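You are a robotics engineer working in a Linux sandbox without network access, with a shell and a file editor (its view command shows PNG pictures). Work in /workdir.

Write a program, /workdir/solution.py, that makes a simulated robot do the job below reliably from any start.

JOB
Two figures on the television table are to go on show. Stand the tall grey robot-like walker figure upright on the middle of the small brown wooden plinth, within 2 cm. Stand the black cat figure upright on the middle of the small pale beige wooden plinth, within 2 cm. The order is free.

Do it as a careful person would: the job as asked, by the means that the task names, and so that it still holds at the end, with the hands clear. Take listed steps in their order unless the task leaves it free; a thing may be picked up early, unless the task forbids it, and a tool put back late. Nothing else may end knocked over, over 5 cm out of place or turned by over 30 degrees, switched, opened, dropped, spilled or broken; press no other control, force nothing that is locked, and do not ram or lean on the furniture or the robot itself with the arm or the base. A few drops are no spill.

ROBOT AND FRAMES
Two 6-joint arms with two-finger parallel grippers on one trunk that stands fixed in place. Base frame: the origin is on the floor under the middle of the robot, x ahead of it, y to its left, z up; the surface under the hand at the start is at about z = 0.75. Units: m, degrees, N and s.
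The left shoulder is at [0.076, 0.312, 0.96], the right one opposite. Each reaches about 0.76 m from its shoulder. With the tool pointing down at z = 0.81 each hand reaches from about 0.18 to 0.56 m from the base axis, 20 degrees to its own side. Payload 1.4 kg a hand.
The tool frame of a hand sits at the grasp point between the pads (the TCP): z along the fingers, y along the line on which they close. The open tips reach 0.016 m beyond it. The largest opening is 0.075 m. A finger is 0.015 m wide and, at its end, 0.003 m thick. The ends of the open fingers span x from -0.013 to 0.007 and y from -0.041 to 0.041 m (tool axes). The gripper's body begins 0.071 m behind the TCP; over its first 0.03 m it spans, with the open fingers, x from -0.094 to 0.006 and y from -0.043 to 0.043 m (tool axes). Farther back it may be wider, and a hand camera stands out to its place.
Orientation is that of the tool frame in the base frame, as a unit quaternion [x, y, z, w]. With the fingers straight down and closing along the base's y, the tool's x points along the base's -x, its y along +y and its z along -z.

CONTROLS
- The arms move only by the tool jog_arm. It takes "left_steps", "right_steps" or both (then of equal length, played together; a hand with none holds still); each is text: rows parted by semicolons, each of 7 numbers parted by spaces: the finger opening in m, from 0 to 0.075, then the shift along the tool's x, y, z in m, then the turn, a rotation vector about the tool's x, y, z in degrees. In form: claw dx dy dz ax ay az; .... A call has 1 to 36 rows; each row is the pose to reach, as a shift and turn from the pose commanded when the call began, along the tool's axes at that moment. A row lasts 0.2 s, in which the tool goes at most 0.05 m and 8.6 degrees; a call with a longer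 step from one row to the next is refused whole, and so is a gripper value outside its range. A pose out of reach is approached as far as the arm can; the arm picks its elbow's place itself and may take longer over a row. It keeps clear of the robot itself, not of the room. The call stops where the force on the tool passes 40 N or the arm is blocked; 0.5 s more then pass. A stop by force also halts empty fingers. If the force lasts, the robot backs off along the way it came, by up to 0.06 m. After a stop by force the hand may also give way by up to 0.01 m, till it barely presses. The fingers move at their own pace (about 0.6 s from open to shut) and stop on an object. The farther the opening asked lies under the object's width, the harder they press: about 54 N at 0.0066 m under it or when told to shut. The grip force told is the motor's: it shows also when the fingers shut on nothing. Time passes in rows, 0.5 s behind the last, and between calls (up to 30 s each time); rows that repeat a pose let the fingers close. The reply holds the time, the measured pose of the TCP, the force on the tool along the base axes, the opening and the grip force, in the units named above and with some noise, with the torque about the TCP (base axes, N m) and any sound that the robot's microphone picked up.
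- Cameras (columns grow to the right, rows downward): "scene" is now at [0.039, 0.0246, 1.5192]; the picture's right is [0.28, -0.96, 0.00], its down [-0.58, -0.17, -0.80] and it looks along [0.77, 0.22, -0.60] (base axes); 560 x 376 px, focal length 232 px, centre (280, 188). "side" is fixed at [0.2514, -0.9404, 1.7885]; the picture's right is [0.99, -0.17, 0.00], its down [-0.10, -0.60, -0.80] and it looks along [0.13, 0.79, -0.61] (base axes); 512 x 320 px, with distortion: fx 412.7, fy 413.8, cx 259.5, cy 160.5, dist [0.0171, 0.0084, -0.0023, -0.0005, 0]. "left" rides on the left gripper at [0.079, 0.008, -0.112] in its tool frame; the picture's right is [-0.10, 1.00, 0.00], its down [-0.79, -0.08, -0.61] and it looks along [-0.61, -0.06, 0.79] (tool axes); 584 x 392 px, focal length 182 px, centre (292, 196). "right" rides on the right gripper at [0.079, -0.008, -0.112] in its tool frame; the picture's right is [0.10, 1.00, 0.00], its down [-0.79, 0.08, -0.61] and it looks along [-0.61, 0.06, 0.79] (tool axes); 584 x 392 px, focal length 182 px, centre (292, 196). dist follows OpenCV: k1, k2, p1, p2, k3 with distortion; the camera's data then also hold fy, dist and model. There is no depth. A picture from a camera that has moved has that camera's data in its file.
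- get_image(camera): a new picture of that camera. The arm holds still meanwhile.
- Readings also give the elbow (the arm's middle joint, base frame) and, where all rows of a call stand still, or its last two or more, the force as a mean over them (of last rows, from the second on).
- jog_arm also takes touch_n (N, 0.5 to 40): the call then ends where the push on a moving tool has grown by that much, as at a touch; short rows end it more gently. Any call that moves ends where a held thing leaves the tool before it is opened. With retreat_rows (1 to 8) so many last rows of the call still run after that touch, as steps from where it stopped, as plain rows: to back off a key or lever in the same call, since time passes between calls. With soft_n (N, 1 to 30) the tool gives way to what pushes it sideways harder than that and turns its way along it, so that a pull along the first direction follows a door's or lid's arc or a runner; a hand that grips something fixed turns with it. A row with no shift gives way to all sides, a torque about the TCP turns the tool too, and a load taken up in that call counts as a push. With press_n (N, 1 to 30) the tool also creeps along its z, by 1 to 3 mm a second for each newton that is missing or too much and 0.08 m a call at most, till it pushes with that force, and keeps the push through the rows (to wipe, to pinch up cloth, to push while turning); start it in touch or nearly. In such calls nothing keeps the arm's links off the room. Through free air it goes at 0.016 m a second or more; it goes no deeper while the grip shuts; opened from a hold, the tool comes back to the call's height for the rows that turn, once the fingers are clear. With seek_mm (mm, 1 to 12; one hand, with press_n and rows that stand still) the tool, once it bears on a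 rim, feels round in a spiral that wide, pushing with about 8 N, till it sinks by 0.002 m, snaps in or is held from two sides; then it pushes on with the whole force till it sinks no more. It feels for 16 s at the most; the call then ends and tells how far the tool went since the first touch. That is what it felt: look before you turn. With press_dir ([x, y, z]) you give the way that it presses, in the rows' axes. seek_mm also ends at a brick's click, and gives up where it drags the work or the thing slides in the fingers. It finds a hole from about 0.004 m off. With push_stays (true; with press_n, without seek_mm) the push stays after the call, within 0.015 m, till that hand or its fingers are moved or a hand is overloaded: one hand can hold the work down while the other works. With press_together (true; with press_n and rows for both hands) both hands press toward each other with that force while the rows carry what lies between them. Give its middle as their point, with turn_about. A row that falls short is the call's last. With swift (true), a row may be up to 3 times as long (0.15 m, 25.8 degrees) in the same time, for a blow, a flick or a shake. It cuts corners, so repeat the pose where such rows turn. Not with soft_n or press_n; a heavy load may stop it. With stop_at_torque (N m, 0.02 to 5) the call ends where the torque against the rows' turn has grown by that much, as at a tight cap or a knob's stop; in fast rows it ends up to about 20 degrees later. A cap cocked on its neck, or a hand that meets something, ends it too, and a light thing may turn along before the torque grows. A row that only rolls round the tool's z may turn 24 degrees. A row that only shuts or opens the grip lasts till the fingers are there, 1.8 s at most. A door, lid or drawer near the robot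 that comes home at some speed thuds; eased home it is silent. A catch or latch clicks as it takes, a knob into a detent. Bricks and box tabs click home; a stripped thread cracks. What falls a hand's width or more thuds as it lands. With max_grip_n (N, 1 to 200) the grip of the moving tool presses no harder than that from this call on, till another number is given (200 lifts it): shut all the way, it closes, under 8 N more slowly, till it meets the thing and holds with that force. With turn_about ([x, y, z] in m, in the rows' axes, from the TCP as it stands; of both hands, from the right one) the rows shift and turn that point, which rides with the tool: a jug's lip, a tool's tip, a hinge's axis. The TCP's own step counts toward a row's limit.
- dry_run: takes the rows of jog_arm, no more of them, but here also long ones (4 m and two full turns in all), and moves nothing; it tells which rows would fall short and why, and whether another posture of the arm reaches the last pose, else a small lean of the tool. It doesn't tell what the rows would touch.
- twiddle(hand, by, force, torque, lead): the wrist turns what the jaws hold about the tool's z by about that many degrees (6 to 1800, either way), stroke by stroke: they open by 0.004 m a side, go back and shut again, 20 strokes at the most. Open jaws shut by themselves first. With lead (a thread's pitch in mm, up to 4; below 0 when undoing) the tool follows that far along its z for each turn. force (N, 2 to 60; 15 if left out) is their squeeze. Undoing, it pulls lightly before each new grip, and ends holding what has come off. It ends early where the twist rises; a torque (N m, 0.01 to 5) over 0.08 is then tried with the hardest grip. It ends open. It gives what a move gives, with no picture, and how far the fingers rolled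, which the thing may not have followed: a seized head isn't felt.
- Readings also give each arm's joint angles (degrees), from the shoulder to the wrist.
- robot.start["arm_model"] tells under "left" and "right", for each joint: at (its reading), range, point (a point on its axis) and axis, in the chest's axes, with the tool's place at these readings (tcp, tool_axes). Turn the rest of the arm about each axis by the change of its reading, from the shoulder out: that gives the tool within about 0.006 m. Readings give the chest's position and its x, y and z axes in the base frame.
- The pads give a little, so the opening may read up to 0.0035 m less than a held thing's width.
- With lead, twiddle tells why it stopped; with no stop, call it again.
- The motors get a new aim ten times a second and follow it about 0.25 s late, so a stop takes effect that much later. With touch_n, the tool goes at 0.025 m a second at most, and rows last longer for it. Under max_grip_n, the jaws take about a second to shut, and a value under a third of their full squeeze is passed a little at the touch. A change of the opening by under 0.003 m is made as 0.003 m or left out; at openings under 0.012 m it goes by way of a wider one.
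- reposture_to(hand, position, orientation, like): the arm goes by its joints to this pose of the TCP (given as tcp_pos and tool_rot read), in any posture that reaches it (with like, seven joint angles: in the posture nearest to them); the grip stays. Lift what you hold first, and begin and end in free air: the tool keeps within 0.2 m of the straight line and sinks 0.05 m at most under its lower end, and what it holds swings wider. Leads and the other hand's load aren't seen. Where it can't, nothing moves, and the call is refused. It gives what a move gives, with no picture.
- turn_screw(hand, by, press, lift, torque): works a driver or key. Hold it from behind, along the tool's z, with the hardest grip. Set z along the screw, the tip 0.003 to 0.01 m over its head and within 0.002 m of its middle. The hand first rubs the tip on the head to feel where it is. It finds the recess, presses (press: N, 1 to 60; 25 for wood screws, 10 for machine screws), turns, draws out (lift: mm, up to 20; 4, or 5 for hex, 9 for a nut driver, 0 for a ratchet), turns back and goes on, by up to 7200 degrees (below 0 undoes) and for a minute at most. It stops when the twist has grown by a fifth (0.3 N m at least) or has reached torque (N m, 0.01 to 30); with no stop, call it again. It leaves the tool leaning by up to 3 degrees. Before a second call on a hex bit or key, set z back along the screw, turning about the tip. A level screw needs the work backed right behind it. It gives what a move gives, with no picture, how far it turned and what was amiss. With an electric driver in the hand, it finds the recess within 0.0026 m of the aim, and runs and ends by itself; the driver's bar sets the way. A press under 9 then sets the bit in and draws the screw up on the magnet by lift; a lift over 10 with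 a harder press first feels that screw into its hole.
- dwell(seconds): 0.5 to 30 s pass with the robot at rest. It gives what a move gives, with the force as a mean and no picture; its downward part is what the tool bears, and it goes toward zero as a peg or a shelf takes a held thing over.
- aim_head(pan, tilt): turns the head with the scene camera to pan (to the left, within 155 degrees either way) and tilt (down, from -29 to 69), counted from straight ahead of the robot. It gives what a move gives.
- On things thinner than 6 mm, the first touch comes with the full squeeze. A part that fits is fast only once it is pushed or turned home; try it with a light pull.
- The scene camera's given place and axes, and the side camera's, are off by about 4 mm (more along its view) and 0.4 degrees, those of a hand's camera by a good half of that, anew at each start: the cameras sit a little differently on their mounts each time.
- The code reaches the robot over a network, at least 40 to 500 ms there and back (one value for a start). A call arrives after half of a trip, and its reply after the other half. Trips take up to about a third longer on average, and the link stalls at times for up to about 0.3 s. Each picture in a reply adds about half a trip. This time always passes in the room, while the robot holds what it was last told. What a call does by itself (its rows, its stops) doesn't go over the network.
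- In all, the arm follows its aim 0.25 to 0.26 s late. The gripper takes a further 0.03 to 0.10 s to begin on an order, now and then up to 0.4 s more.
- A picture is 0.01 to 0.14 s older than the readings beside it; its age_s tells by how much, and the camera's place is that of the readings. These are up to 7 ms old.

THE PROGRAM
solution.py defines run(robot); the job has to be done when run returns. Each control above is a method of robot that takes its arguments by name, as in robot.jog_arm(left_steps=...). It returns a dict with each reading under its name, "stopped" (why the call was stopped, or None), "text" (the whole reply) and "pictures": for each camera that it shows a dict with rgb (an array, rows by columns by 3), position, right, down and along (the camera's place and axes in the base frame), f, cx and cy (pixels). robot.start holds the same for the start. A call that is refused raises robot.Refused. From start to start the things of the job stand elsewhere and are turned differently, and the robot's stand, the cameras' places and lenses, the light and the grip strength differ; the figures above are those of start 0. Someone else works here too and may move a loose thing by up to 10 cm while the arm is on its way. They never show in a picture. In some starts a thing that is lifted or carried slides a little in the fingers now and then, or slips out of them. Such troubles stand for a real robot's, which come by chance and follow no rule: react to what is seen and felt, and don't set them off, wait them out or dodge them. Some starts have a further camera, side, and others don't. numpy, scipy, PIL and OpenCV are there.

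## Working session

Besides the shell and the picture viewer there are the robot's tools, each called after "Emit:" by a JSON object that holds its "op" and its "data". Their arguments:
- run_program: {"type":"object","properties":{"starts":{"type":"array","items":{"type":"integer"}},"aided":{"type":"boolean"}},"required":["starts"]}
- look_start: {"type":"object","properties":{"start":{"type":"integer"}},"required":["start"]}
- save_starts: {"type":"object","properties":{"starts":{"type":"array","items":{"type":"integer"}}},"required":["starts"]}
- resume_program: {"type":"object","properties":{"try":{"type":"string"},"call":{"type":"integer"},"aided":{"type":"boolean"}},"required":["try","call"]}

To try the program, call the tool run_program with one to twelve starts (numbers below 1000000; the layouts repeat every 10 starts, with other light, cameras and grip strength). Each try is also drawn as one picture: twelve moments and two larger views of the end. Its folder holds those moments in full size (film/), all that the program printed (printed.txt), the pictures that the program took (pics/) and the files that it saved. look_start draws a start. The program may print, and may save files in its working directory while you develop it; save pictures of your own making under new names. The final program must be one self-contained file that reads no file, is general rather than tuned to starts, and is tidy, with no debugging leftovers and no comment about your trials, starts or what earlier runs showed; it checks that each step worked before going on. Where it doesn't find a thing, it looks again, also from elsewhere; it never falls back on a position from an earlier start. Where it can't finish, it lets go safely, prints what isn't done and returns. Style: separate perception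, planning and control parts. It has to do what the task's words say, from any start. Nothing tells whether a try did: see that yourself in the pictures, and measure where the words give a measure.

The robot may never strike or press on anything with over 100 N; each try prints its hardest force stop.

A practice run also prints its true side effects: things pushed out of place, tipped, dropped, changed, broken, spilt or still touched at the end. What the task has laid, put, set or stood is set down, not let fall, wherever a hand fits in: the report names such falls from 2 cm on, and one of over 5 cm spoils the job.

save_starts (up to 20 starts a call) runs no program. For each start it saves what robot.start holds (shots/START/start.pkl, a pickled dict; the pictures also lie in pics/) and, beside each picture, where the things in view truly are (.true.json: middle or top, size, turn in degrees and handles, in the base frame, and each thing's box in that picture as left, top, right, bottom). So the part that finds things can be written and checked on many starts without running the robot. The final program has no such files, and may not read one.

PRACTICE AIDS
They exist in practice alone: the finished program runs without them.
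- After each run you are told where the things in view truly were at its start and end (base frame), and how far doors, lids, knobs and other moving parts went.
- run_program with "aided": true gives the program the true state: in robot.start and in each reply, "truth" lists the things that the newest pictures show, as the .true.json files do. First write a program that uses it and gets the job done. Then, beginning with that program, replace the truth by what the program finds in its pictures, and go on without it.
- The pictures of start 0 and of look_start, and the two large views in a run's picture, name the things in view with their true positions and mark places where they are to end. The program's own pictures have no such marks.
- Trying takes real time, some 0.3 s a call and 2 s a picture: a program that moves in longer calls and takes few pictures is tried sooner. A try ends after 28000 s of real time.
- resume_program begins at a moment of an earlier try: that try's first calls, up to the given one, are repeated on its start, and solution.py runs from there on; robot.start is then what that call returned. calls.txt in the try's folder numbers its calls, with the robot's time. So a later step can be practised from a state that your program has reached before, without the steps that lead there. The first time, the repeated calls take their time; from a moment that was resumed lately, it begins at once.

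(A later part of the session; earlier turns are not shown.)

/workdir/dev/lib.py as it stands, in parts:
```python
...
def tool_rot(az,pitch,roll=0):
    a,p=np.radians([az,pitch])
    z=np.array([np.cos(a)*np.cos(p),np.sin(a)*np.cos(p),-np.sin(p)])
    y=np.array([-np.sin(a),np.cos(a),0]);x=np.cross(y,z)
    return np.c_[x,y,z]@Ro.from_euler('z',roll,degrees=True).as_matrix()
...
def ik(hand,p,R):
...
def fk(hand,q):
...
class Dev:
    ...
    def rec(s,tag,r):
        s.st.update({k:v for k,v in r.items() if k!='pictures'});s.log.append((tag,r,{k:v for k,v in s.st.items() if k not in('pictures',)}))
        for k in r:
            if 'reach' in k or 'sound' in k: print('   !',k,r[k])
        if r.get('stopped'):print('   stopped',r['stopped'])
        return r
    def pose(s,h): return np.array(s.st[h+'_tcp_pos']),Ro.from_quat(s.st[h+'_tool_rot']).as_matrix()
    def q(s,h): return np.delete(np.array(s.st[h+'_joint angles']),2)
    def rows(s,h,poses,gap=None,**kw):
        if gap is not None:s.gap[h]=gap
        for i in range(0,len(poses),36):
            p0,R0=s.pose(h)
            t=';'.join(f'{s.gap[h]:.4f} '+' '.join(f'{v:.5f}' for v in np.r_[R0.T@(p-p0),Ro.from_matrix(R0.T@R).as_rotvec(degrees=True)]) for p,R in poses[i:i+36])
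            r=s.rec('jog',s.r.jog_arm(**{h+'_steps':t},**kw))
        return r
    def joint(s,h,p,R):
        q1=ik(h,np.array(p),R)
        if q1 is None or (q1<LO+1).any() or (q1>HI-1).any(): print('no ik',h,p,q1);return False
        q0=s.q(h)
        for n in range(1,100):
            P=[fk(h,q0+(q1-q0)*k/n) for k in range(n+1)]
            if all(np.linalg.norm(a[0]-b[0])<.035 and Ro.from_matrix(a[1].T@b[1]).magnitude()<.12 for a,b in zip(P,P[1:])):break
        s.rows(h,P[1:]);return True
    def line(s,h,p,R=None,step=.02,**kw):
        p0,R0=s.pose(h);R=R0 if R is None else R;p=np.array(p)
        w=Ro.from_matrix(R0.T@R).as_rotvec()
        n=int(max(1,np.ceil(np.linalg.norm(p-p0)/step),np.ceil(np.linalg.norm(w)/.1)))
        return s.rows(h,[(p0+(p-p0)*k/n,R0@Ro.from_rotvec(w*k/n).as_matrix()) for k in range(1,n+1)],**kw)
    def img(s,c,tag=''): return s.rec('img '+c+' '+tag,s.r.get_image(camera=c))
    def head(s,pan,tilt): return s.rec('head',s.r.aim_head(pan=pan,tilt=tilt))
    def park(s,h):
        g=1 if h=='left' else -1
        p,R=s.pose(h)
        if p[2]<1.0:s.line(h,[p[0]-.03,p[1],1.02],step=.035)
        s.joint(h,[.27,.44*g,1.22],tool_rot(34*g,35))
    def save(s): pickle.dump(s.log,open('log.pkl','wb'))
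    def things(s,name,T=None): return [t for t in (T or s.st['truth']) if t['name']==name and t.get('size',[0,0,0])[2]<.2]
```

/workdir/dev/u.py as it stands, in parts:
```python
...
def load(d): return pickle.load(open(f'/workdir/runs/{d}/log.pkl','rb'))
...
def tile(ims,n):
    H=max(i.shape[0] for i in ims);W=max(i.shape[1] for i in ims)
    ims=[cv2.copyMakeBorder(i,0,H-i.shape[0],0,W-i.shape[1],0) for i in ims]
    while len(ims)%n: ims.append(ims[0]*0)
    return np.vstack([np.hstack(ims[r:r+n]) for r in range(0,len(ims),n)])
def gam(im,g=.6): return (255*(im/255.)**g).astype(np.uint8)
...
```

```bash
cd /workdir; cat > dev/ex3.py <<'E'
def run(robot):
    d=Dev(robot)
    d.park('left');d.park('right')
    d.head(5,45);d.img('scene','park')
    def show(h,tag,name):
        t=d.things(name);t=t[0] if t else {}
        print(tag,d.st[h+'_tcp_pos'],'F',d.st[h+'_ft_force'],'gap',d.st[h+'_finger_gap'],d.st[h+'_gripper_force'],t.get('centre'),t.get('tilt'),t.get('yaw'))
    pl=sorted([np.array(t['centre']) for t in d.things('plinth')],key=lambda c:c[1])
    for name,h,s,goal,gz,fo,lo,pitch in(('cat figure','right',-1,pl[0],.103,.007,-.0025,25),('walker figure','left',1,pl[1],.170,0,0,6)):
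        t=d.things(name)[0];a=np.radians(t['yaw']-90);f=np.array([np.cos(a),np.sin(a),0]);l=np.array([-f[1],f[0],0])
        b=np.r_[t['centre'][:2],.955]+lo*l
        g=b+fo*f+[0,0,gz]
        az=np.degrees(np.arctan2(g[1]-.3*s,g[0]-.06));R=tool_rot(az,pitch);hz=np.r_[R[:2,2],0]/np.cos(np.radians(pitch))
        g=g+R[:,2]*.004
        d.joint(h,g-hz*.12+[0,0,.07],R)
        d.line(h,g-hz*.10+[0,0,.01],R);d.img(h,name+' far')
        d.line(h,g-hz*.05,R);d.line(h,g-hz*.05,R);d.img(h,name+' near');d.img('scene',name+' near');show(h,'near',name)
        d.line(h,g,R,step=.01);d.img(h,name+' at');show(h,'at',name)
        P=d.pose(h);d.rows(h,[P]*3,gap=0);d.img(h,name+' shut');d.img('scene',name+' shut');show(h,'shut',name)
        p,R=d.pose(h);off=R.T@(b-p)
        d.rec('dwell',robot.dwell(seconds=1));show(h,'dwell',name)
        d.line(h,p+[0,0,.04],R,step=.008);d.img(h,name+' up');d.img('scene',name+' up');show(h,'up',name)
        d.rec('dwell',robot.dwell(seconds=1));show(h,'dwell',name)
        az2=np.degrees(np.arctan2(goal[1]-.3*s,goal[0]-.06));R2=Ro.from_euler('z',az2-az,degrees=True).as_matrix()@R
        p2=np.r_[goal[:2],.977]-R2@off
        d.line(h,p2+[0,0,.018],R2,step=.015);d.img(h,name+' hover');d.img('scene',name+' hover');show(h,'hover',name)
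        t=d.things(name)[0];a=np.radians(t['yaw']-90);f=np.array([np.cos(a),np.sin(a),0]);l=np.array([-f[1],f[0],0])
        b=np.array(t['centre'])+lo*l
        p=d.pose(h)[0]+np.r_[(goal-b)[:2],0];d.line(h,p,R2,step=.01);d.img('scene',name+' hover2');show(h,'hover2',name)
        for k in range(9):
            d.rec('jog',robot.jog_arm(**{h+'_steps':';'.join(['0 '+' '.join(f'{v:.5f}' for v in R2.T@[0,0,-.003])+' 0 0 0']*3)}));show(h,'down',name);print('    ',d.st[h+'_ft_torque'],[t['foot_top_z'] for t in d.things(name)])
        d.img(h,name+' down');d.img('scene',name+' down');show(h,'down',name)
        P=d.pose(h);d.rows(h,[P]*3,gap=.075);d.img('scene',name+' open');show(h,'open',name)
        hz=np.r_[R2[:2,2],0]/np.cos(np.radians(pitch))
        d.line(h,P[0]-hz*.07,step=.015);d.img(h,name+' back');d.line(h,P[0]-hz*.09+[0,0,.1],step=.03)
        if s==1:
            c=np.r_[goal[:2],1.15]
            for hh,az,pi in(('left',-15,25),('left',-55,25),('left',-85,25)):
                R=tool_rot(az,pi)
                if d.joint(hh,c-R[:,2]*.11,R):d.img(hh,name+' view')
        d.park(h);d.img('scene',name+' end');show(h,'end',name)
    d.save()
E
cat dev/lib.py dev/ex3.py > solution.py
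```

```text
(no output)
```

Emit:
{"op": "run_program", "data": {"starts": [4], "aided": true}}

```text
start 4: the program ran to its end; ended at 102 s after 89 calls; force stops 0; side effects: plinth was pushed out of place; picture: runs/008_start4/film.png
truly, at the start (base frame, m): walker figure middle [0.69, 0.045, 1.049], turned -100.0 degrees; plinth middle [0.42, 0.2, 0.966], turned 0.0 degrees; cat figure middle [0.488, -0.085, 1.032], turned 147.0 degrees; plinth middle [0.433, 0.015, 0.966], turned -1.0 degrees; sticky note pad middle [0.325, -0.51, 0.753], turned -70.0 degrees; disc mailer middle [0.455, -0.59, 0.756], turned 2.0 degrees; tent card middle [0.437, 0.59, 0.987], turned -35.0 degrees; sticky note pad middle [0.322, -0.62, 0.753], turned -115.0 degrees; remote control power key middle [0.514, -0.177, 0.976], slid to -0.0 (shut 0.0, open 0.003); remote control input key middle [0.551, -0.184, 0.976], slid to -0.0 (shut 0.0, open 0.003); remote control middle [0.585, -0.19, 0.963], turned 80.0 degrees; remote control louder key middle [0.585, -0.19, 0.976], slid to -0.0 (shut 0.0, open 0.003); tent card middle [0.525, 0.33, 0.978], turned -35.0 degrees; walker figure middle [0.398, 0.749, 1.059], turned -70.0 degrees; remote control quieter key middle [0.619, -0.196, 0.976], slid to -0.0 (shut 0.0, open 0.003); audio mixer mic level knob middle [0.383, -0.73, 0.788], turned to 0.0 degrees (shut 0.0, open 270.0)
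truly, at the end (base frame, m): walker figure middle [0.424, 0.201, 1.049], turned -94.0 degrees; plinth middle [0.359, 0.233, 0.966], turned -25.0 degrees; cat figure middle [0.438, 0.023, 1.054], turned 161.0 degrees; plinth middle [0.433, 0.015, 0.966], turned -1.0 degrees; tent card middle [0.437, 0.59, 0.987], turned -35.0 degrees; tent card middle [0.525, 0.33, 0.978], turned -35.0 degrees; walker figure middle [0.398, 0.749, 1.059], turned -70.0 degrees; television middle [0.643, 0.58, 1.266], turned -70.0 degrees
truly, parts that move: remote control power key slides from 0 (shut) to 3 (open) mm: -0 at the start, -0 to -0 on the way, -0 at the end; remote control input key slides from 0 (shut) to 3 (open) mm: -0 at the start, -0 to -0 on the way, -0 at the end; remote control louder key slides from 0 (shut) to 3 (open) mm: -0 at the start, -0 to -0 on the way, -0 at the end; remote control quieter key slides from 0 (shut) to 3 (open) mm: -0 at the start, -0 to -0 on the way, -0 at the end; audio mixer mic level knob turns from 0 (shut) to 270 (open) degrees: 0 at the start, 0 to 0 on the way, 0 at the end; audio mixer mic pan knob turns from 0 (shut) to 270 (open) degrees: 135 at the start, 135 to 135 on the way, 135 at the end; audio mixer mic bass knob turns from 0 (shut) to 270 (open) degrees: 135 at the start, 135 to 135 on the way, 135 at the end; television speaker volume knob turns from 0 (shut) to 270 (open) degrees: 135 at the start, 135 to 135 on the way, 135 at the end
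62.0
open [0.4451, 0.0285, 1.0859] F [0.2, 0.6, 0.2] gap 0.0751 0.1 [0.438, 0.023, 1.054] 0 161.0
end [0.2731, -0.4394, 1.2223] F [0.6, -0.4, 1.4] gap 0.0751 0.0 [0.438, 0.023, 1.054] 0 161.0
near [0.6478, 0.0618, 1.1234] F [1.6, 0.2, -0.3] gap 0.0751 0.0 [0.69, 0.045, 1.049] 0 -100.0
at [0.6931, 0.0415, 1.1265] F [-10.5, 5.7, -4.9] gap 0.0751 0.0 [0.69, 0.045, 1.049] 0 -100.0
shut [0.6946, 0.041, 1.1274] F [2.7, -0.2, 1.8] gap 0.0333 60.1 [0.69, 0.043, 1.049] 1 -100.0
dwell [0.6946, 0.041, 1.1274] F [3.4, -2.0, 3.4] gap 0.0333 59.6 [0.69, 0.043, 1.049] 0 -100.0
up [0.6944, 0.0407, 1.1307] F [-12.7, 5.7, -8.8] gap 0.0333 59.3 [0.684, 0.046, 1.052] 5 -100.0
dwell [0.6943, 0.0407, 1.1308] F [-9.9, 3.8, -7.8] gap 0.0333 59.6 [0.683, 0.046, 1.052] 5 -100.0
hover [0.426, 0.1957, 1.1482] F [4.1, -0.2, -2.1] gap 0.0333 59.5 [0.42, 0.198, 1.071] 0 -94.0
hover2 [0.4243, 0.1969, 1.1453] F [3.3, -1.5, 0.8] gap 0.0333 59.5 [0.419, 0.199, 1.068] 0 -94.0
down [0.4246, 0.1984, 1.141] F [2.4, -1.6, -1.0] gap 0.0333 59.4 [0.419, 0.2, 1.064] 0 -94.0
     [0.02, 0.03, 0.03] [[0.969, 1.158]]
down [0.4247, 0.199, 1.1375] F [1.3, -1.3, 0.1] gap 0.0333 59.6 [0.418, 0.201, 1.06] 1 -94.0
     [0.01, 0.02, 0.03] [[0.966, 1.155]]
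down [0.4243, 0.1991, 1.134] F [3.4, -2.0, -1.0] gap 0.0333 60.1 [0.418, 0.201, 1.057] 1 -94.0
     [0.04, 0.04, 0.03] [[0.962, 1.152]]
down [0.424, 0.1996, 1.1306] F [3.4, -1.7, 0.6] gap 0.0333 59.0 [0.418, 0.202, 1.054] 1 -94.0
     [0.01, 0.05, 0.02] [[0.959, 1.148]]
down [0.4243, 0.2007, 1.1273] F [2.8, -1.0, -0.5] gap 0.0333 59.2 [0.418, 0.203, 1.05] 1 -94.0
     [-0.01, 0.03, 0.07] [[0.956, 1.145]]
down [0.4248, 0.1997, 1.1267] F [0.9, 0.1, -0.4] gap 0.0333 59.6 [0.419, 0.202, 1.05] 0 -94.0
     [-0.01, 0.02, 0.06] [[0.955, 1.144]]
down [0.4251, 0.1993, 1.1264] F [2.8, 0.4, 0.5] gap 0.0333 59.4 [0.42, 0.202, 1.049] 0 -94.0
     [0.0, 0.14, 0.03] [[0.955, 1.144]]
down [0.4259, 0.1989, 1.1269] F [1.9, -1.2, 0.7] gap 0.0333 59.0 [0.422, 0.202, 1.05] 1 -94.0
     [0.04, 0.18, 0.02] [[0.955, 1.145]]
down [0.4264, 0.1987, 1.127] F [1.9, -0.6, 0.3] gap 0.0333 59.1 [0.422, 0.201, 1.05] 1 -94.0
     [0.05, 0.19, -0.02] [[0.955, 1.145]]
down [0.4264, 0.1987, 1.127] F [1.9, -0.6, 0.3] gap 0.0333 59.1 [0.422, 0.201, 1.05] 1 -94.0
open [0.428, 0.199, 1.1388] F [0.7, -0.5, -0.3] gap 0.0751 0.0 [0.424, 0.201, 1.049] 0 -94.0
no ik left [0.41131111 0.29931449 1.19648801] None
end [0.2706, 0.4405, 1.2185] F [0.0, -0.7, 0.2] gap 0.0751 0.1 [0.424, 0.201, 1.049] 0 -94.0
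```

```bash
cd /workdir; head -42 runs/008_start4/printed.txt | cut -c1-220; cat > dev/t.py <<'E'
from u import *
ims=[]
for tag,r,st in load('008_start4'):
    if tag.startswith('img') and 'scene' not in tag and 'far' not in tag:
        h=tag.split()[1];c=r['pictures'][h]
        im=np.ascontiguousarray(gam(c['rgb'],.8)[::-1,::-1][90:,150:440]);cv2.putText(im,tag[4:],(3,14),0,.45,(0,255,0))
        ims.append(im)
save('z',tile(ims,6))
E
python3 dev/t.py
```

```text
near [0.4529, -0.0997, 1.0566] F [-2.5, -1.0, -0.4] gap 0.0751 0.0 [0.488, -0.085, 1.032] 0 147.0
at [0.4983, -0.0777, 1.0596] F [-4.6, -1.9, -2.4] gap 0.0751 0.0 [0.488, -0.085, 1.032] 0 147.0
shut [0.499, -0.0777, 1.0611] F [-2.0, -1.5, -0.5] gap 0.0481 59.9 [0.487, -0.083, 1.032] 0 148.0
dwell [0.499, -0.0777, 1.0611] F [-2.0, -0.4, 0.8] gap 0.0481 59.8 [0.487, -0.083, 1.032] 0 148.0
up [0.4946, -0.0807, 1.0831] F [-5.5, -2.2, -6.7] gap 0.0481 60.4 [0.481, -0.086, 1.054] 3 148.0
dwell [0.4946, -0.0806, 1.0833] F [-4.0, -1.5, -4.4] gap 0.0481 60.1 [0.481, -0.086, 1.054] 3 148.0
hover [0.4412, 0.0201, 1.099] F [-3.4, -3.9, -4.6] gap 0.0481 59.8 [0.43, 0.013, 1.068] 1 161.0
hover2 [0.4423, 0.0236, 1.1023] F [-3.4, -4.9, -4.3] gap 0.0481 59.9 [0.432, 0.017, 1.071] 1 161.0
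down [0.4424, 0.0249, 1.1029] F [0.5, -1.2, 1.1] gap 0.0481 60.1 [0.433, 0.018, 1.072] 1 161.0
     [0.04, 0.05, 0.06] [[0.994, 1.15]]
down [0.4419, 0.0253, 1.0981] F [1.7, 0.8, 0.3] gap 0.0481 60.0 [0.432, 0.018, 1.067] 1 161.0
     [0.0, 0.08, 0.04] [[0.989, 1.145]]
down [0.4421, 0.0253, 1.0944] F [1.1, -0.9, 0.0] gap 0.0481 60.1 [0.432, 0.018, 1.063] 1 162.0
     [-0.02, 0.04, 0.06] [[0.985, 1.141]]
down [0.4423, 0.0256, 1.0934] F [1.5, -0.3, 0.3] gap 0.0481 59.6 [0.433, 0.019, 1.062] 1 162.0
     [-0.01, 0.07, -0.02] [[0.984, 1.14]]
down [0.4415, 0.0258, 1.089] F [1.0, -0.4, 0.8] gap 0.0481 60.0 [0.432, 0.019, 1.058] 1 162.0
     [-0.01, 0.08, 0.05] [[0.98, 1.136]]
down [0.4419, 0.0263, 1.0874] F [-0.2, -0.4, -0.2] gap 0.0481 59.7 [0.432, 0.019, 1.056] 1 162.0
     [-0.01, 0.09, 0.03] [[0.978, 1.134]]
down [0.4427, 0.0273, 1.0858] F [0.1, 0.6, 0.6] gap 0.0481 60.4 [0.433, 0.02, 1.055] 1 162.0
     [-0.05, 0.14, 0.04] [[0.977, 1.132]]
down [0.4442, 0.0283, 1.0858] F [1.4, 1.1, 1.7] gap 0.0481 60.0 [0.435, 0.022, 1.055] 2 162.0
     [-0.09, 0.17, 0.07] [[0.976, 1.133]]
down [0.4449, 0.0289, 1.0862] F [1.0, 1.1, 2.2] gap 0.0481 59.8 [0.436, 0.023, 1.055] 2 162.0
     [-0.09, 0.18, 0.03] [[0.976, 1.134]]
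down [0.4449, 0.0289, 1.0862] F [1.0, 1.1, 2.2] gap 0.0481 59.8 [0.436, 0.023, 1.055] 2 162.0
open [0.4451, 0.0285, 1.0859] F [0.2, 0.6, 0.2] gap 0.0751 0.1 [0.438, 0.023, 1.054] 0 161.0
end [0.2731, -0.4394, 1.2223] F [0.6, -0.4, 1.4] gap 0.0751 0.0 [0.438, 0.023, 1.054] 0 161.0
near [0.6478, 0.0618, 1.1234] F [1.6, 0.2, -0.3] gap 0.0751 0.0 [0.69, 0.045, 1.049] 0 -100.0
at [0.6931, 0.0415, 1.1265] F [-10.5, 5.7, -4.9] gap 0.0751 0.0 [0.69, 0.045, 1.049] 0 -100.0
shut [0.6946, 0.041, 1.1274] F [2.7, -0.2, 1.8] gap 0.0333 60.1 [0.69, 0.043, 1.049] 1 -100.0
dwell [0.6946, 0.041, 1.1274] F [3.4, -2.0, 3.4] gap 0.0333 59.6 [0.69, 0.043, 1.049] 0 -100.0
up [0.6944, 0.0407, 1.1307] F [-12.7, 5.7, -8.8] gap 0.0333 59.3 [0.684, 0.046, 1.052] 5 -100.0
dwell [0.6943, 0.0407, 1.1308] F [-9.9, 3.8, -7.8] gap 0.0333 59.6 [0.683, 0.046, 1.052] 5 -100.0
hover [0.426, 0.1957, 1.1482] F [4.1, -0.2, -2.1] gap 0.0333 59.5 [0.42, 0.198, 1.071] 0 -94.0
hover2 [0.4243, 0.1969, 1.1453] F [3.3, -1.5, 0.8] gap 0.0333 59.5 [0.419, 0.199, 1.068] 0 -94.0
down [0.4246, 0.1984, 1.141] F [2.4, -1.6, -1.0] gap 0.0333 59.4 [0.419, 0.2, 1.064] 0 -94.0
     [0.02, 0.03, 0.03] [[0.969, 1.158]]
down [0.4247, 0.199, 1.1375] F [1.3, -1.3, 0.1] gap 0.0333 59.6 [0.418, 0.201, 1.06] 1 -94.0
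     [0.01, 0.02, 0.03] [[0.966, 1.155]]
down [0.4243, 0.1991, 1.134] F [3.4, -2.0, -1.0] gap 0.0333 60.1 [0.418, 0.201, 1.057] 1 -94.0
```

View /workdir/v/z.png

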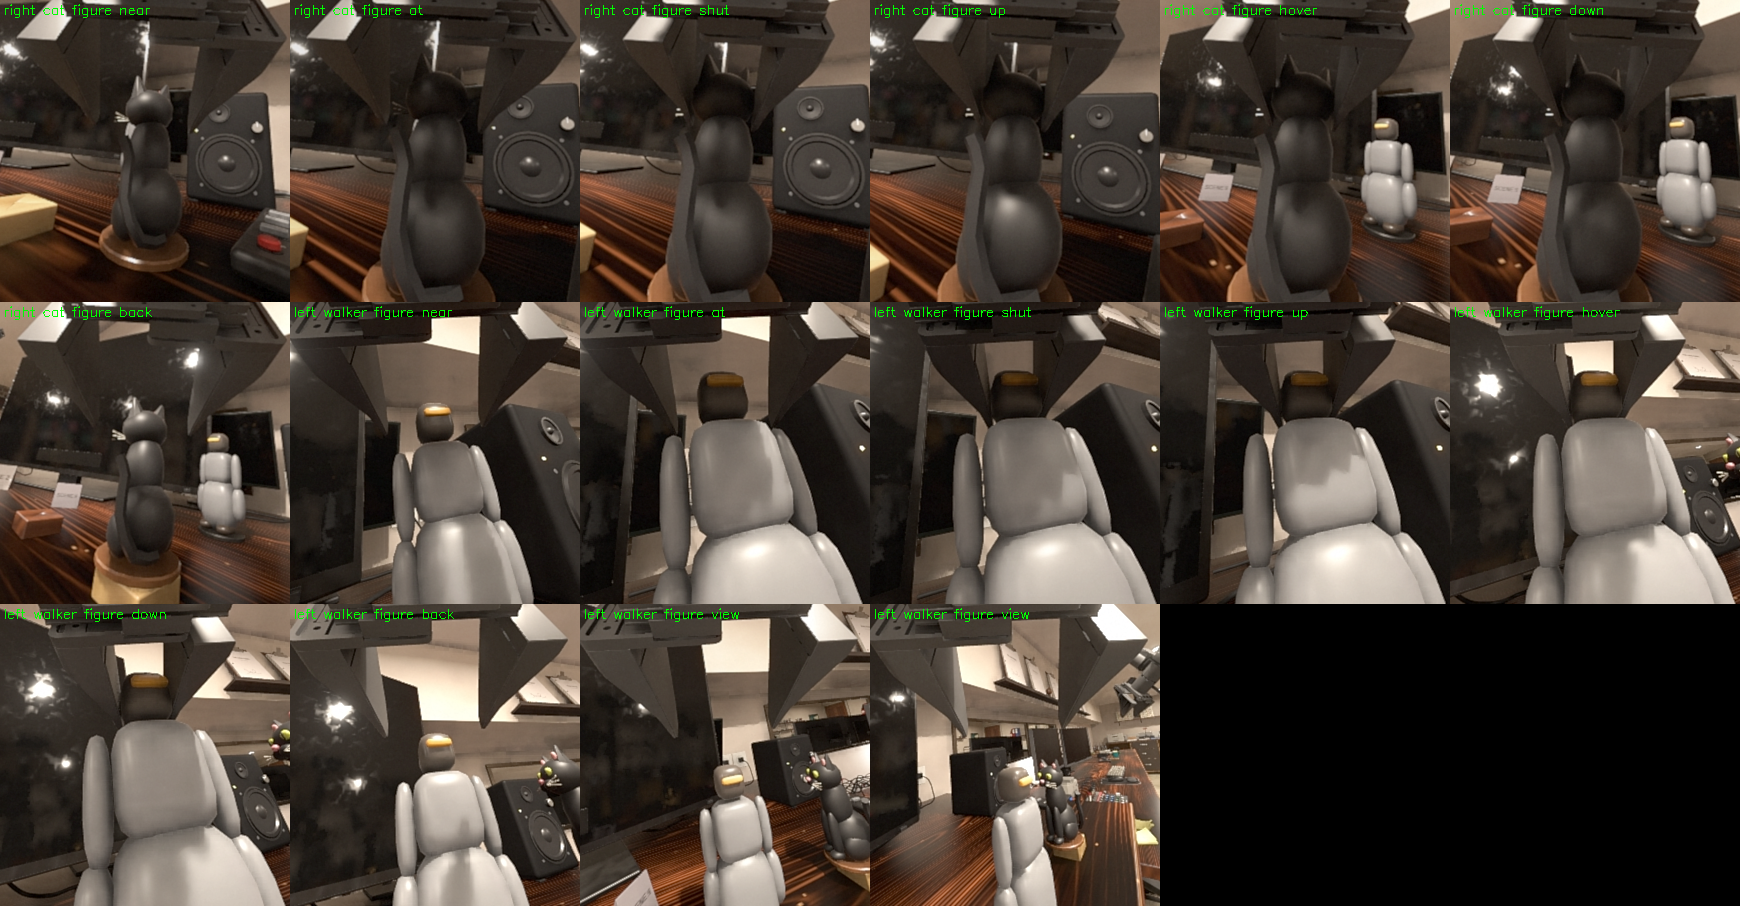

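```bash
cd /workdir; cat > dev/t.py <<'E'
from u import *
L=load('008_start4')
for i,(tag,r,st) in enumerate(L):
    if tag in('jog','dwell') and (8<i<26 or 46<i<66):
        h='right' if i<44 else 'left'
        print(i,tag,r['time_s'],r[h+'_tcp_pos'],np.delete(r[h+'_joint angles'],2),r[h+'_ft_force'],[l for l in r['text'].split('\n') if not l.startswith(('left_','right_','chest','head','time','left joints','right joints'))])
E
python3 dev/t.py
```

```text
9 jog 14.4 [0.4483, -0.1009, 1.05] [ 27.4  -6.7 116.6   6.1  90.6   0.2] [-3.2, -3.2, -3.3] []
10 jog 15.2 [0.4529, -0.0997, 1.0566] [ 27.1  -6.5 116.1   5.1  90.4   0.2] [-2.5, -1.0, -0.4] []
13 jog 17.4 [0.4983, -0.0777, 1.0596] [ 26.8   4.4 104.7   5.6  89.8   0.1] [-4.6, -1.9, -2.4] []
15 jog 19.6 [0.499, -0.0777, 1.0611] [ 26.8   4.4 104.5   5.5  89.8   0.1] [-2.0, -1.5, -0.5] []
18 dwell 21.9 [0.499, -0.0777, 1.0611] [ 26.8   4.4 104.5   5.5  89.8   0.1] [-2.0, -0.4, 0.8] []
19 jog 23.7 [0.4946, -0.0807, 1.0831] [26.7  4.8 96.5 16.4 89.7  0. ] [-5.5, -2.2, -6.7] []
22 dwell 25.9 [0.4946, -0.0806, 1.0833] [26.7  4.8 96.5 16.4 89.7  0. ] [-4.0, -1.5, -4.4] []
23 jog 28.3 [0.4412, 0.0201, 1.099] [40.   6.1 93.3 16.  89.9 -0.1] [-3.4, -3.9, -4.6] []
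47 jog 57.1 [0.603, 0.0814, 1.1383] [21.9 17.2 88.1 -9.8 89.9 -0.1] [0.5, -0.5, 2.0] []
49 jog 58.6 [0.6467, 0.0641, 1.1224] [21.9 28.4 75.8 -8.4 89.9 -0.2] [-10.0, 3.9, -3.9] []
50 jog 59.6 [0.6478, 0.0618, 1.1234] [22.1 28.9 74.7 -7.6 90.1  0. ] [1.6, 0.2, -0.3] []
53 jog 61.8 [0.6931, 0.0415, 1.1265] [22.2 43.4 50.3  2.5 90.1 -0.1] [-10.5, 5.7, -4.9] []
55 jog 63.7 [0.6946, 0.041, 1.1274] [22.2 43.7 50.   2.1 90.   0.1] [2.7, -0.2, 1.8] []
58 dwell 65.8 [0.6946, 0.041, 1.1274] [22.2 43.7 50.   2.  90.   0.2] [3.4, -2.0, 3.4] []
59 jog 67.7 [0.6944, 0.0407, 1.1307] [22.2 50.6 31.6 19.2 90.   0.2] [-12.7, 5.7, -8.8] []
62 dwell 69.9 [0.6943, 0.0407, 1.1308] [22.2 50.5 31.5 19.3 90.   0.2] [-9.9, 3.8, -7.8] []
63 jog 74.7 [0.426, 0.1957, 1.1482] [ 15.8 -28.2 126.2  -1.9  89.9   0.4] [4.1, -0.2, -2.1] []
```

```bash
cd /workdir; cat > dev/ex4.py <<'E'
def run(robot):
    np.set_printoptions(precision=1,suppress=True,linewidth=200)
    d=Dev(robot)
    d.park('left');h='left'
    out=[]
    def send(qs,tag):
        nonlocal qc
        p0,R0=fk(h,qc)
        t=';'.join('0.075 '+' '.join(f'{v:.6f}' for v in np.r_[R0.T@(p-p0),Ro.from_matrix(R0.T@R).as_rotvec(degrees=True)]) for p,R in [fk(h,q) for q in qs])
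        d.rec('jog',robot.jog_arm(left_steps=t));qc=np.array(qs[-1]);note(tag)
    def note(tag):
        qm=ik(h,*d.pose(h))
        out.append((tag,qc.copy(),d.q(h),qm,d.st[h+'_ft_force'],d.st['time_s']))
    for p,az,pitch in(([.66,.17,1.21],-12,0),([.42,.2,1.2],-15,10)):
        R=tool_rot(az,pitch)
        d.joint(h,np.array(p)-[.03,0,0],R)
        d.rec('go',robot.reposture_to(hand=h,position=p,orientation=list(Ro.from_matrix(R).as_quat())))
        qc=ik(h,np.array(p),R);q0=qc.copy();note('rep')
        d.rec('dw',robot.dwell(seconds=2));note('dwell')
        v=np.array([1,-1,-1,-1,1,1.])
        for a in (1,2,3,4,5,4,3,2,1,0,-1,0,1,2):
            send([q0+v*a],f'step{a}')
        d.rec('dw',robot.dwell(seconds=3));note('dwell')
        send([q0+v*a for a in (3,4,5,6,7,8)],'run8')
        send([qc]*3,'hold')
        send([q0+v*a for a in (6,4,2,0)],'run0')
        send([qc]*3,'hold')
        d.rec('dw',robot.dwell(seconds=3));note('dwell')
    pickle.dump(out,open('out.pkl','wb'))
E
cat dev/lib.py dev/ex4.py > solution.py
```

```text
(no output)
```

Emit:
{"op": "run_program", "data": {"starts": [4], "aided": true}}

```text
start 4: the program crashed; ended at 29 s after 22 calls; force stops 0; side effects: none; picture: runs/009_start4/film.png
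truly, at the start (base frame, m): walker figure middle [0.69, 0.045, 1.049], turned -100.0 degrees; plinth middle [0.42, 0.2, 0.966], turned 0.0 degrees; cat figure middle [0.488, -0.085, 1.032], turned 147.0 degrees; plinth middle [0.433, 0.015, 0.966], turned -1.0 degrees; sticky note pad middle [0.325, -0.51, 0.753], turned -70.0 degrees; disc mailer middle [0.455, -0.59, 0.756], turned 2.0 degrees; tent card middle [0.437, 0.59, 0.987], turned -35.0 degrees; sticky note pad middle [0.322, -0.62, 0.753], turned -115.0 degrees; remote control power key middle [0.514, -0.177, 0.976], slid to -0.0 (shut 0.0, open 0.003); remote control input key middle [0.551, -0.184, 0.976], slid to -0.0 (shut 0.0, open 0.003); remote control middle [0.585, -0.19, 0.963], turned 80.0 degrees; remote control louder key middle [0.585, -0.19, 0.976], slid to -0.0 (shut 0.0, open 0.003); tent card middle [0.525, 0.33, 0.978], turned -35.0 degrees; walker figure middle [0.398, 0.749, 1.059], turned -70.0 degrees; remote control quieter key middle [0.619, -0.196, 0.976], slid to -0.0 (shut 0.0, open 0.003); audio mixer mic level knob middle [0.383, -0.73, 0.788], turned to 0.0 degrees (shut 0.0, open 270.0)
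truly, at the end (base frame, m): walker figure middle [0.69, 0.045, 1.049], turned -100.0 degrees; plinth middle [0.42, 0.2, 0.966], turned 0.0 degrees; cat figure middle [0.488, -0.085, 1.032], turned 147.0 degrees; plinth middle [0.433, 0.015, 0.966], turned -1.0 degrees; sticky note pad middle [0.325, -0.51, 0.753], turned -70.0 degrees; disc mailer middle [0.455, -0.59, 0.756], turned 2.0 degrees; sticky note pad middle [0.322, -0.62, 0.753], turned -115.0 degrees; remote control power key middle [0.514, -0.177, 0.976], slid to -0.0 (shut 0.0, open 0.003); remote control input key middle [0.551, -0.184, 0.976], slid to -0.0 (shut 0.0, open 0.003); remote control middle [0.585, -0.19, 0.963], turned 80.0 degrees; remote control louder key middle [0.585, -0.19, 0.976], slid to -0.0 (shut 0.0, open 0.003); remote control quieter key middle [0.619, -0.196, 0.976], slid to -0.0 (shut 0.0, open 0.003); audio mixer mic level knob middle [0.383, -0.73, 0.788], turned to 0.0 degrees (shut 0.0, open 270.0); audio mixer mic pan knob middle [0.408, -0.73, 0.791], turned to 135.0 degrees (shut 0.0, open 270.0); audio mixer mic bass knob middle [0.433, -0.73, 0.794], turned to 135.0 degrees (shut 0.0, open 270.0); audio mixer mic treble knob middle [0.459, -0.73, 0.797], turned to 135.0 degrees (shut 0.0, open 270.0)
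truly, parts that move: remote control power key slides from 0 (shut) to 3 (open) mm: -0 at the start, -0 to -0 on the way, -0 at the end; remote control input key slides from 0 (shut) to 3 (open) mm: -0 at the start, -0 to -0 on the way, -0 at the end; remote control louder key slides from 0 (shut) to 3 (open) mm: -0 at the start, -0 to -0 on the way, -0 at the end; remote control quieter key slides from 0 (shut) to 3 (open) mm: -0 at the start, -0 to -0 on the way, -0 at the end; audio mixer mic level knob turns from 0 (shut) to 270 (open) degrees: 0 at the start, 0 to 0 on the way, 0 at the end; audio mixer mic pan knob turns from 0 (shut) to 270 (open) degrees: 135 at the start, 135 to 135 on the way, 135 at the end; audio mixer mic bass knob turns from 0 (shut) to 270 (open) degrees: 135 at the start, 135 to 135 on the way, 135 at the end; audio mixer mic treble knob turns from 0 (shut) to 270 (open) degrees: 135 at the start, 135 to 135 on the way, 135 at the end
Traceback (most recent call last):
  File "solution.py", line 103, in run
    send([q0+v*a for a in (6,4,2,0)],'run0')
    ~~~~^^^^^^^^^^^^^^^^^^^^^^^^^^^^^^^^^^^^
  File "solution.py", line 87, in send
    d.rec('jog',robot.jog_arm(left_steps=t));qc=np.array(qs[-1]);note(tag)
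                ~~~~~~~~~~~~~^^^^^^^^^^^^^^
Refused: row 1 steps farther than a row can; nothing moved
```

```bash
cd /workdir; cat > dev/t.py <<'E'
from u import *
np.set_printoptions(precision=1)
for f in sorted(glob.glob('/workdir/runs/*/out.pkl'))[-1:]:
  for tag,qc,qr,qm,F,t in pickle.load(open(f,'rb')):
    print(f'{tag:7s}',qr,'cmd-meas',qc-qr,'dp',(fk('left',qr)[0]-fk('left',qc)[0])*1000,F)
E
python3 dev/t.py
```

```text
(no output)
```

```bash
cd /workdir; sed -i 's/(6,4,2,0)/(7,6,5,4,3,2,1,0)/; s/(3,4,5,6,7,8)/(3,4,5,6,7,8)/' dev/ex4.py; cat dev/lib.py dev/ex4.py > solution.py
```

```text
(no output)
```

Emit:
{"op": "run_program", "data": {"starts": [4], "aided": true}}

```text
start 4: the program ran to its end; ended at 69 s after 47 calls; force stops 0; side effects: none; picture: runs/010_start4/film.png
truly, at the start (base frame, m): walker figure middle [0.69, 0.045, 1.049], turned -100.0 degrees; plinth middle [0.42, 0.2, 0.966], turned 0.0 degrees; cat figure middle [0.488, -0.085, 1.032], turned 147.0 degrees; plinth middle [0.433, 0.015, 0.966], turned -1.0 degrees; sticky note pad middle [0.325, -0.51, 0.753], turned -70.0 degrees; disc mailer middle [0.455, -0.59, 0.756], turned 2.0 degrees; tent card middle [0.437, 0.59, 0.987], turned -35.0 degrees; sticky note pad middle [0.322, -0.62, 0.753], turned -115.0 degrees; remote control power key middle [0.514, -0.177, 0.976], slid to -0.0 (shut 0.0, open 0.003); remote control input key middle [0.551, -0.184, 0.976], slid to -0.0 (shut 0.0, open 0.003); remote control middle [0.585, -0.19, 0.963], turned 80.0 degrees; remote control louder key middle [0.585, -0.19, 0.976], slid to -0.0 (shut 0.0, open 0.003); tent card middle [0.525, 0.33, 0.978], turned -35.0 degrees; walker figure middle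 [0.398, 0.749, 1.059], turned -70.0 degrees; remote control quieter key middle [0.619, -0.196, 0.976], slid to -0.0 (shut 0.0, open 0.003); audio mixer mic level knob middle [0.383, -0.73, 0.788], turned to 0.0 degrees (shut 0.0, open 270.0)
truly, at the end (base frame, m): walker figure middle [0.69, 0.045, 1.049], turned -100.0 degrees; plinth middle [0.42, 0.2, 0.966], turned 0.0 degrees; cat figure middle [0.488, -0.085, 1.032], turned 147.0 degrees; plinth middle [0.433, 0.015, 0.966], turned -1.0 degrees; sticky note pad middle [0.325, -0.51, 0.753], turned -70.0 degrees; disc mailer middle [0.455, -0.59, 0.756], turned 2.0 degrees; sticky note pad middle [0.322, -0.62, 0.753], turned -115.0 degrees; tent card middle [0.525, 0.33, 0.978], turned -35.0 degrees; remote control power key middle [0.514, -0.177, 0.976], slid to -0.0 (shut 0.0, open 0.003); remote control input key middle [0.551, -0.184, 0.976], slid to -0.0 (shut 0.0, open 0.003); remote control middle [0.585, -0.19, 0.963], turned 80.0 degrees; remote control louder key middle [0.585, -0.19, 0.976], slid to -0.0 (shut 0.0, open 0.003); remote control quieter key middle [0.619, -0.196, 0.976], slid to -0.0 (shut 0.0, open 0.003); audio mixer mic level knob middle [0.383, -0.73, 0.788], turned to 0.0 degrees (shut 0.0, open 270.0); audio mixer mic pan knob middle [0.408, -0.73, 0.791], turned to 135.0 degrees (shut 0.0, open 270.0); audio mixer mic bass knob middle [0.433, -0.73, 0.794], turned to 135.0 degrees (shut 0.0, open 270.0)
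truly, parts that move: remote control power key slides from 0 (shut) to 3 (open) mm: -0 at the start, -0 to -0 on the way, -0 at the end; remote control input key slides from 0 (shut) to 3 (open) mm: -0 at the start, -0 to -0 on the way, -0 at the end; remote control louder key slides from 0 (shut) to 3 (open) mm: -0 at the start, -0 to -0 on the way, -0 at the end; remote control quieter key slides from 0 (shut) to 3 (open) mm: -0 at the start, -0 to -0 on the way, -0 at the end; audio mixer mic level knob turns from 0 (shut) to 270 (open) degrees: 0 at the start, 0 to 0 on the way, 0 at the end; audio mixer mic pan knob turns from 0 (shut) to 270 (open) degrees: 135 at the start, 135 to 135 on the way, 135 at the end; audio mixer mic bass knob turns from 0 (shut) to 270 (open) degrees: 135 at the start, 135 to 135 on the way, 135 at the end; audio mixer mic treble knob turns from 0 (shut) to 270 (open) degrees: 135 at the start, 135 to 135 on the way, 135 at the end
```

```bash
cd /workdir; python3 dev/t.py
```

```text
rep     [12.6 23.1 68.7 -2.4 90.6 -0.4] cmd-meas [-0.3  0.8 -0.9  0.7 -0.3  0.4] dp [-3.2 -1.3  3.6] [-11.0, 1.7, -5.4]
dwell   [12.6 23.1 68.6 -2.4 90.6 -0.4] cmd-meas [-0.3  0.8 -0.8  0.7 -0.3  0.4] dp [-3.2 -1.3  4.5] [-5.6, 0.1, -2.9]
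step1   [12.9 23.  67.8 -2.4 90.9  0.6] cmd-meas [ 0.4 -0.1 -1.  -0.3  0.4  0.4] dp [  1.5   3.2 -10.7] [2.3, -0.2, -0.5]
step2   [14.2 22.7 66.3 -3.4 92.   1.6] cmd-meas [ 0.1 -0.8 -0.5 -0.3  0.3  0.4] dp [  4.3  -0.5 -13.6] [-1.9, 1.5, -3.8]
step3   [15.1 21.9 65.3 -4.3 92.8  2.8] cmd-meas [ 0.2 -1.  -0.5 -0.4  0.5  0.2] dp [  6.   -0.7 -16. ] [-3.0, 1.8, -5.2]
step4   [16.1 20.5 64.5 -5.2 93.8  3.8] cmd-meas [ 0.2 -0.6 -0.7 -0.5  0.5  0.2] dp [  4.7  -0.5 -13.9] [0.6, 1.4, -4.2]
step5   [17.1 19.3 63.8 -6.5 94.8  4.6] cmd-meas [ 0.2 -0.4 -1.  -0.2  0.5  0.4] dp [  4.6  -0.4 -13.1] [-3.7, 2.8, -5.5]
step4   [16.7 19.3 64.2 -6.2 94.6  4.2] cmd-meas [-0.4  0.6 -0.4  0.5 -0.3 -0.2] dp [-3.8 -2.3  4.8] [7.2, -2.8, 5.4]
step3   [15.6 19.7 64.8 -5.3 93.8  3.3] cmd-meas [-0.3  1.2  0.   0.6 -0.5 -0.3] dp [-7.1  0.1 14.7] [-1.5, 0.2, 0.8]
step2   [14.5 20.6 66.5 -4.3 92.6  2.2] cmd-meas [-0.2  1.3 -0.7  0.6 -0.3 -0.2] dp [-6.1  0.2  9.9] [2.3, -1.6, 4.4]
step1   [13.6 21.7 67.8 -3.2 92.   1.3] cmd-meas [-0.3  1.2 -1.   0.5 -0.7 -0.3] dp [-5.2 -0.1  6. ] [-8.6, 2.6, -4.7]
step0   [12.5 23.  68.2 -2.2 90.5  0.4] cmd-meas [-0.2  0.9 -0.4  0.5 -0.2 -0.4] dp [-3.8 -1.   8.1] [2.3, -0.9, 2.4]
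step-1  [11.6 23.8 69.2 -1.2 89.9 -0.7] cmd-meas [-0.3  1.1 -0.4  0.5 -0.6 -0.3] dp [-4.3 -0.8 10.2] [1.3, -0.9, 2.8]
step0   [12.2 23.7 68.6 -1.4 90.3 -0.2] cmd-meas [ 0.1  0.2 -0.8 -0.3  0.   0.2] dp [-0.7  1.5 -5.9] [0.7, -0.3, -1.5]
step1   [13.3 23.3 68.1 -2.7 91.2  0.7] cmd-meas [ 0.  -0.4 -1.3 -0.   0.1  0.3] dp [  2.3  -0.5 -15.1] [6.7, -1.8, 3.2]
step2   [14.3 22.1 67.6 -3.9 92.1  1.8] cmd-meas [ 0.  -0.2 -1.8  0.2  0.2  0.2] dp [  2.3  -1.  -16.4] [0.4, 0.1, -2.4]
dwell   [14.3 22.  67.4 -3.9 92.   1.8] cmd-meas [ 0.  -0.1 -1.6  0.2  0.3  0.2] dp [  1.6  -1.1 -13.7] [0.8, 0.3, -1.8]
run8    [ 20.2  15.8  61.9 -10.2  97.9   7.6] cmd-meas [ 0.1  0.1 -2.1  0.5  0.4  0.4] dp [  4.8  -1.6 -13.9] [-5.7, 2.5, -6.4]
hold    [ 20.2  15.8  61.8 -10.2  97.9   7.6] cmd-meas [ 0.1  0.1 -2.   0.5  0.4  0.4] dp [  4.5  -1.5 -13.1] [0.5, 0.6, -3.4]
run0    [12.7 23.1 67.4 -1.9 90.9  0.4] cmd-meas [-0.4  0.8  0.4  0.2 -0.6 -0.4] dp [-4.  -1.9 12.6] [-1.9, -0.5, -0.4]
hold    [12.7 23.1 67.4 -1.9 90.9  0.4] cmd-meas [-0.4  0.8  0.4  0.2 -0.6 -0.4] dp [-4.  -1.9 12.6] [0.3, 0.7, 0.2]
dwell   [12.7 23.1 67.4 -1.9 90.9  0.4] cmd-meas [-0.4  0.8  0.4  0.2 -0.6 -0.4] dp [-4.  -1.9 12.6] [-0.7, 0.7, 0.7]
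rep     [ 15.9 -25.3 109.4  17.   90.9   0.2] cmd-meas [ 0.   0.1 -0.4 -0.8 -0.  -0. ] dp [-1.5  0.4 -5.9] [-2.3, -0.8, -3.5]
dwell   [ 15.9 -25.3 109.4  17.   90.9   0.2] cmd-meas [ 0.   0.1 -0.4 -0.8 -0.  -0. ] dp [-1.5  0.4 -5.9] [-2.3, -0.7, -3.4]
step1   [ 16.6 -26.  109.1  15.4  91.3   0.8] cmd-meas [ 0.3 -0.2 -1.1 -0.2  0.6  0.4] dp [  1.1   0.2 -11.1] [-0.5, 1.3, -2.6]
step2   [ 17.9 -27.3 108.1  14.3  92.7   2. ] cmd-meas [ 0.   0.1 -1.1 -0.1  0.2  0.2] dp [ 0.1 -0.5 -8.9] [-1.0, 0.8, -4.6]
step3   [ 18.5 -27.9 106.5  13.7  93.4   2.6] cmd-meas [ 0.4 -0.3 -0.5 -0.5  0.5  0.6] dp [ 2.   0.9 -8. ] [1.0, 0.5, -0.9]
step4   [ 19.4 -28.8 105.2  12.7  94.1   4. ] cmd-meas [ 0.5 -0.4 -0.2 -0.5  0.8  0.2] dp [ 2.4  0.2 -6.1] [1.1, -0.6, 0.5]
step5   [ 20.  -29.9 104.2  11.8  94.9   4.9] cmd-meas [ 0.9 -0.3 -0.2 -0.6  1.   0.3] dp [ 2.7  2.  -5.9] [-0.7, 1.2, -3.1]
step4   [ 19.6 -29.5 104.8  12.1  94.4   4.3] cmd-meas [ 0.3  0.3  0.2  0.1  0.5 -0.1] dp [-1.6  0.9  3.7] [-1.4, -0.5, -2.0]
step3   [ 18.8 -28.5 106.1  12.4  93.8   3.4] cmd-meas [ 0.1  0.3 -0.1  0.8  0.1 -0.2] dp [-0.6  0.4  4.3] [-0.5, -2.1, 3.0]
step2   [ 18.2 -27.5 107.   13.4  93.5   2.3] cmd-meas [-0.3  0.3 -0.   0.8 -0.6 -0.1] dp [-0.7 -0.   5.1] [1.2, -1.7, 3.6]
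step1   [ 17.4 -26.4 107.8  14.5  92.4   1.6] cmd-meas [-0.5  0.2  0.2  0.7 -0.5 -0.4] dp [-0.7 -2.   5.7] [0.7, -1.0, 2.5]
step0   [ 16.1 -25.1 108.5  15.5  91.1   0.5] cmd-meas [-0.2 -0.1  0.5  0.7 -0.2 -0.3] dp [ 1.1 -1.3  6.2] [0.9, -2.0, 0.3]
step-1  [ 14.9 -24.4 109.8  16.5  89.9  -0.6] cmd-meas [ 0.   0.2  0.2  0.7 -0.  -0.2] dp [ 0.4 -0.3  5.5] [0.3, -1.2, 2.4]
step0   [ 15.3 -24.8 109.7  16.4  90.2  -0.1] cmd-meas [ 0.6 -0.4 -0.7 -0.2  0.7  0.3] dp [ 1.9  1.7 -9. ] [2.9, 0.7, 1.7]
step1   [ 16.4 -25.8 108.4  15.5  91.5   0.9] cmd-meas [ 0.5 -0.4 -0.4 -0.3  0.4  0.3] dp [ 2.1  1.8 -7. ] [-2.2, -0.6, -5.7]
step2   [ 17.  -26.6 107.1  14.7  91.8   1.7] cmd-meas [ 0.9 -0.6 -0.1 -0.5  1.1  0.5] dp [ 3.2  2.1 -6.6] [0.6, 1.5, -3.3]
dwell   [ 17.  -26.6 107.   14.6  91.7   1.7] cmd-meas [ 0.9 -0.6 -0.  -0.4  1.2  0.5] dp [ 3.2  1.8 -5.4] [0.2, 1.2, -1.7]
run8    [ 23.7 -33.2 101.7   8.9  98.6   7.8] cmd-meas [ 0.2 -0.  -0.7 -0.7  0.3  0.4] dp [ 2.2 -0.4 -8.5] [-0.8, 2.9, -4.8]
hold    [ 23.7 -33.2 101.5   8.9  98.6   7.8] cmd-meas [ 0.2 -0.  -0.5 -0.7  0.3  0.4] dp [ 1.7 -0.1 -7. ] [-0.2, 1.3, -2.5]
run0    [ 16.  -25.7 108.6  16.   91.1   0.7] cmd-meas [-0.1  0.5  0.4  0.2 -0.2 -0.5] dp [-1.9  0.1  7.1] [0.8, -1.6, 3.0]
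hold    [ 16.  -25.7 108.7  16.   91.2   0.7] cmd-meas [-0.1  0.5  0.3  0.2 -0.3 -0.5] dp [-1.8  0.3  6.3] [0.0, -1.0, 1.2]
dwell   [ 15.9 -25.7 108.7  16.   91.2   0.7] cmd-meas [ 0.   0.5  0.3  0.2 -0.3 -0.5] dp [-1.6  1.   6.3] [0.1, -0.4, 1.3]
```

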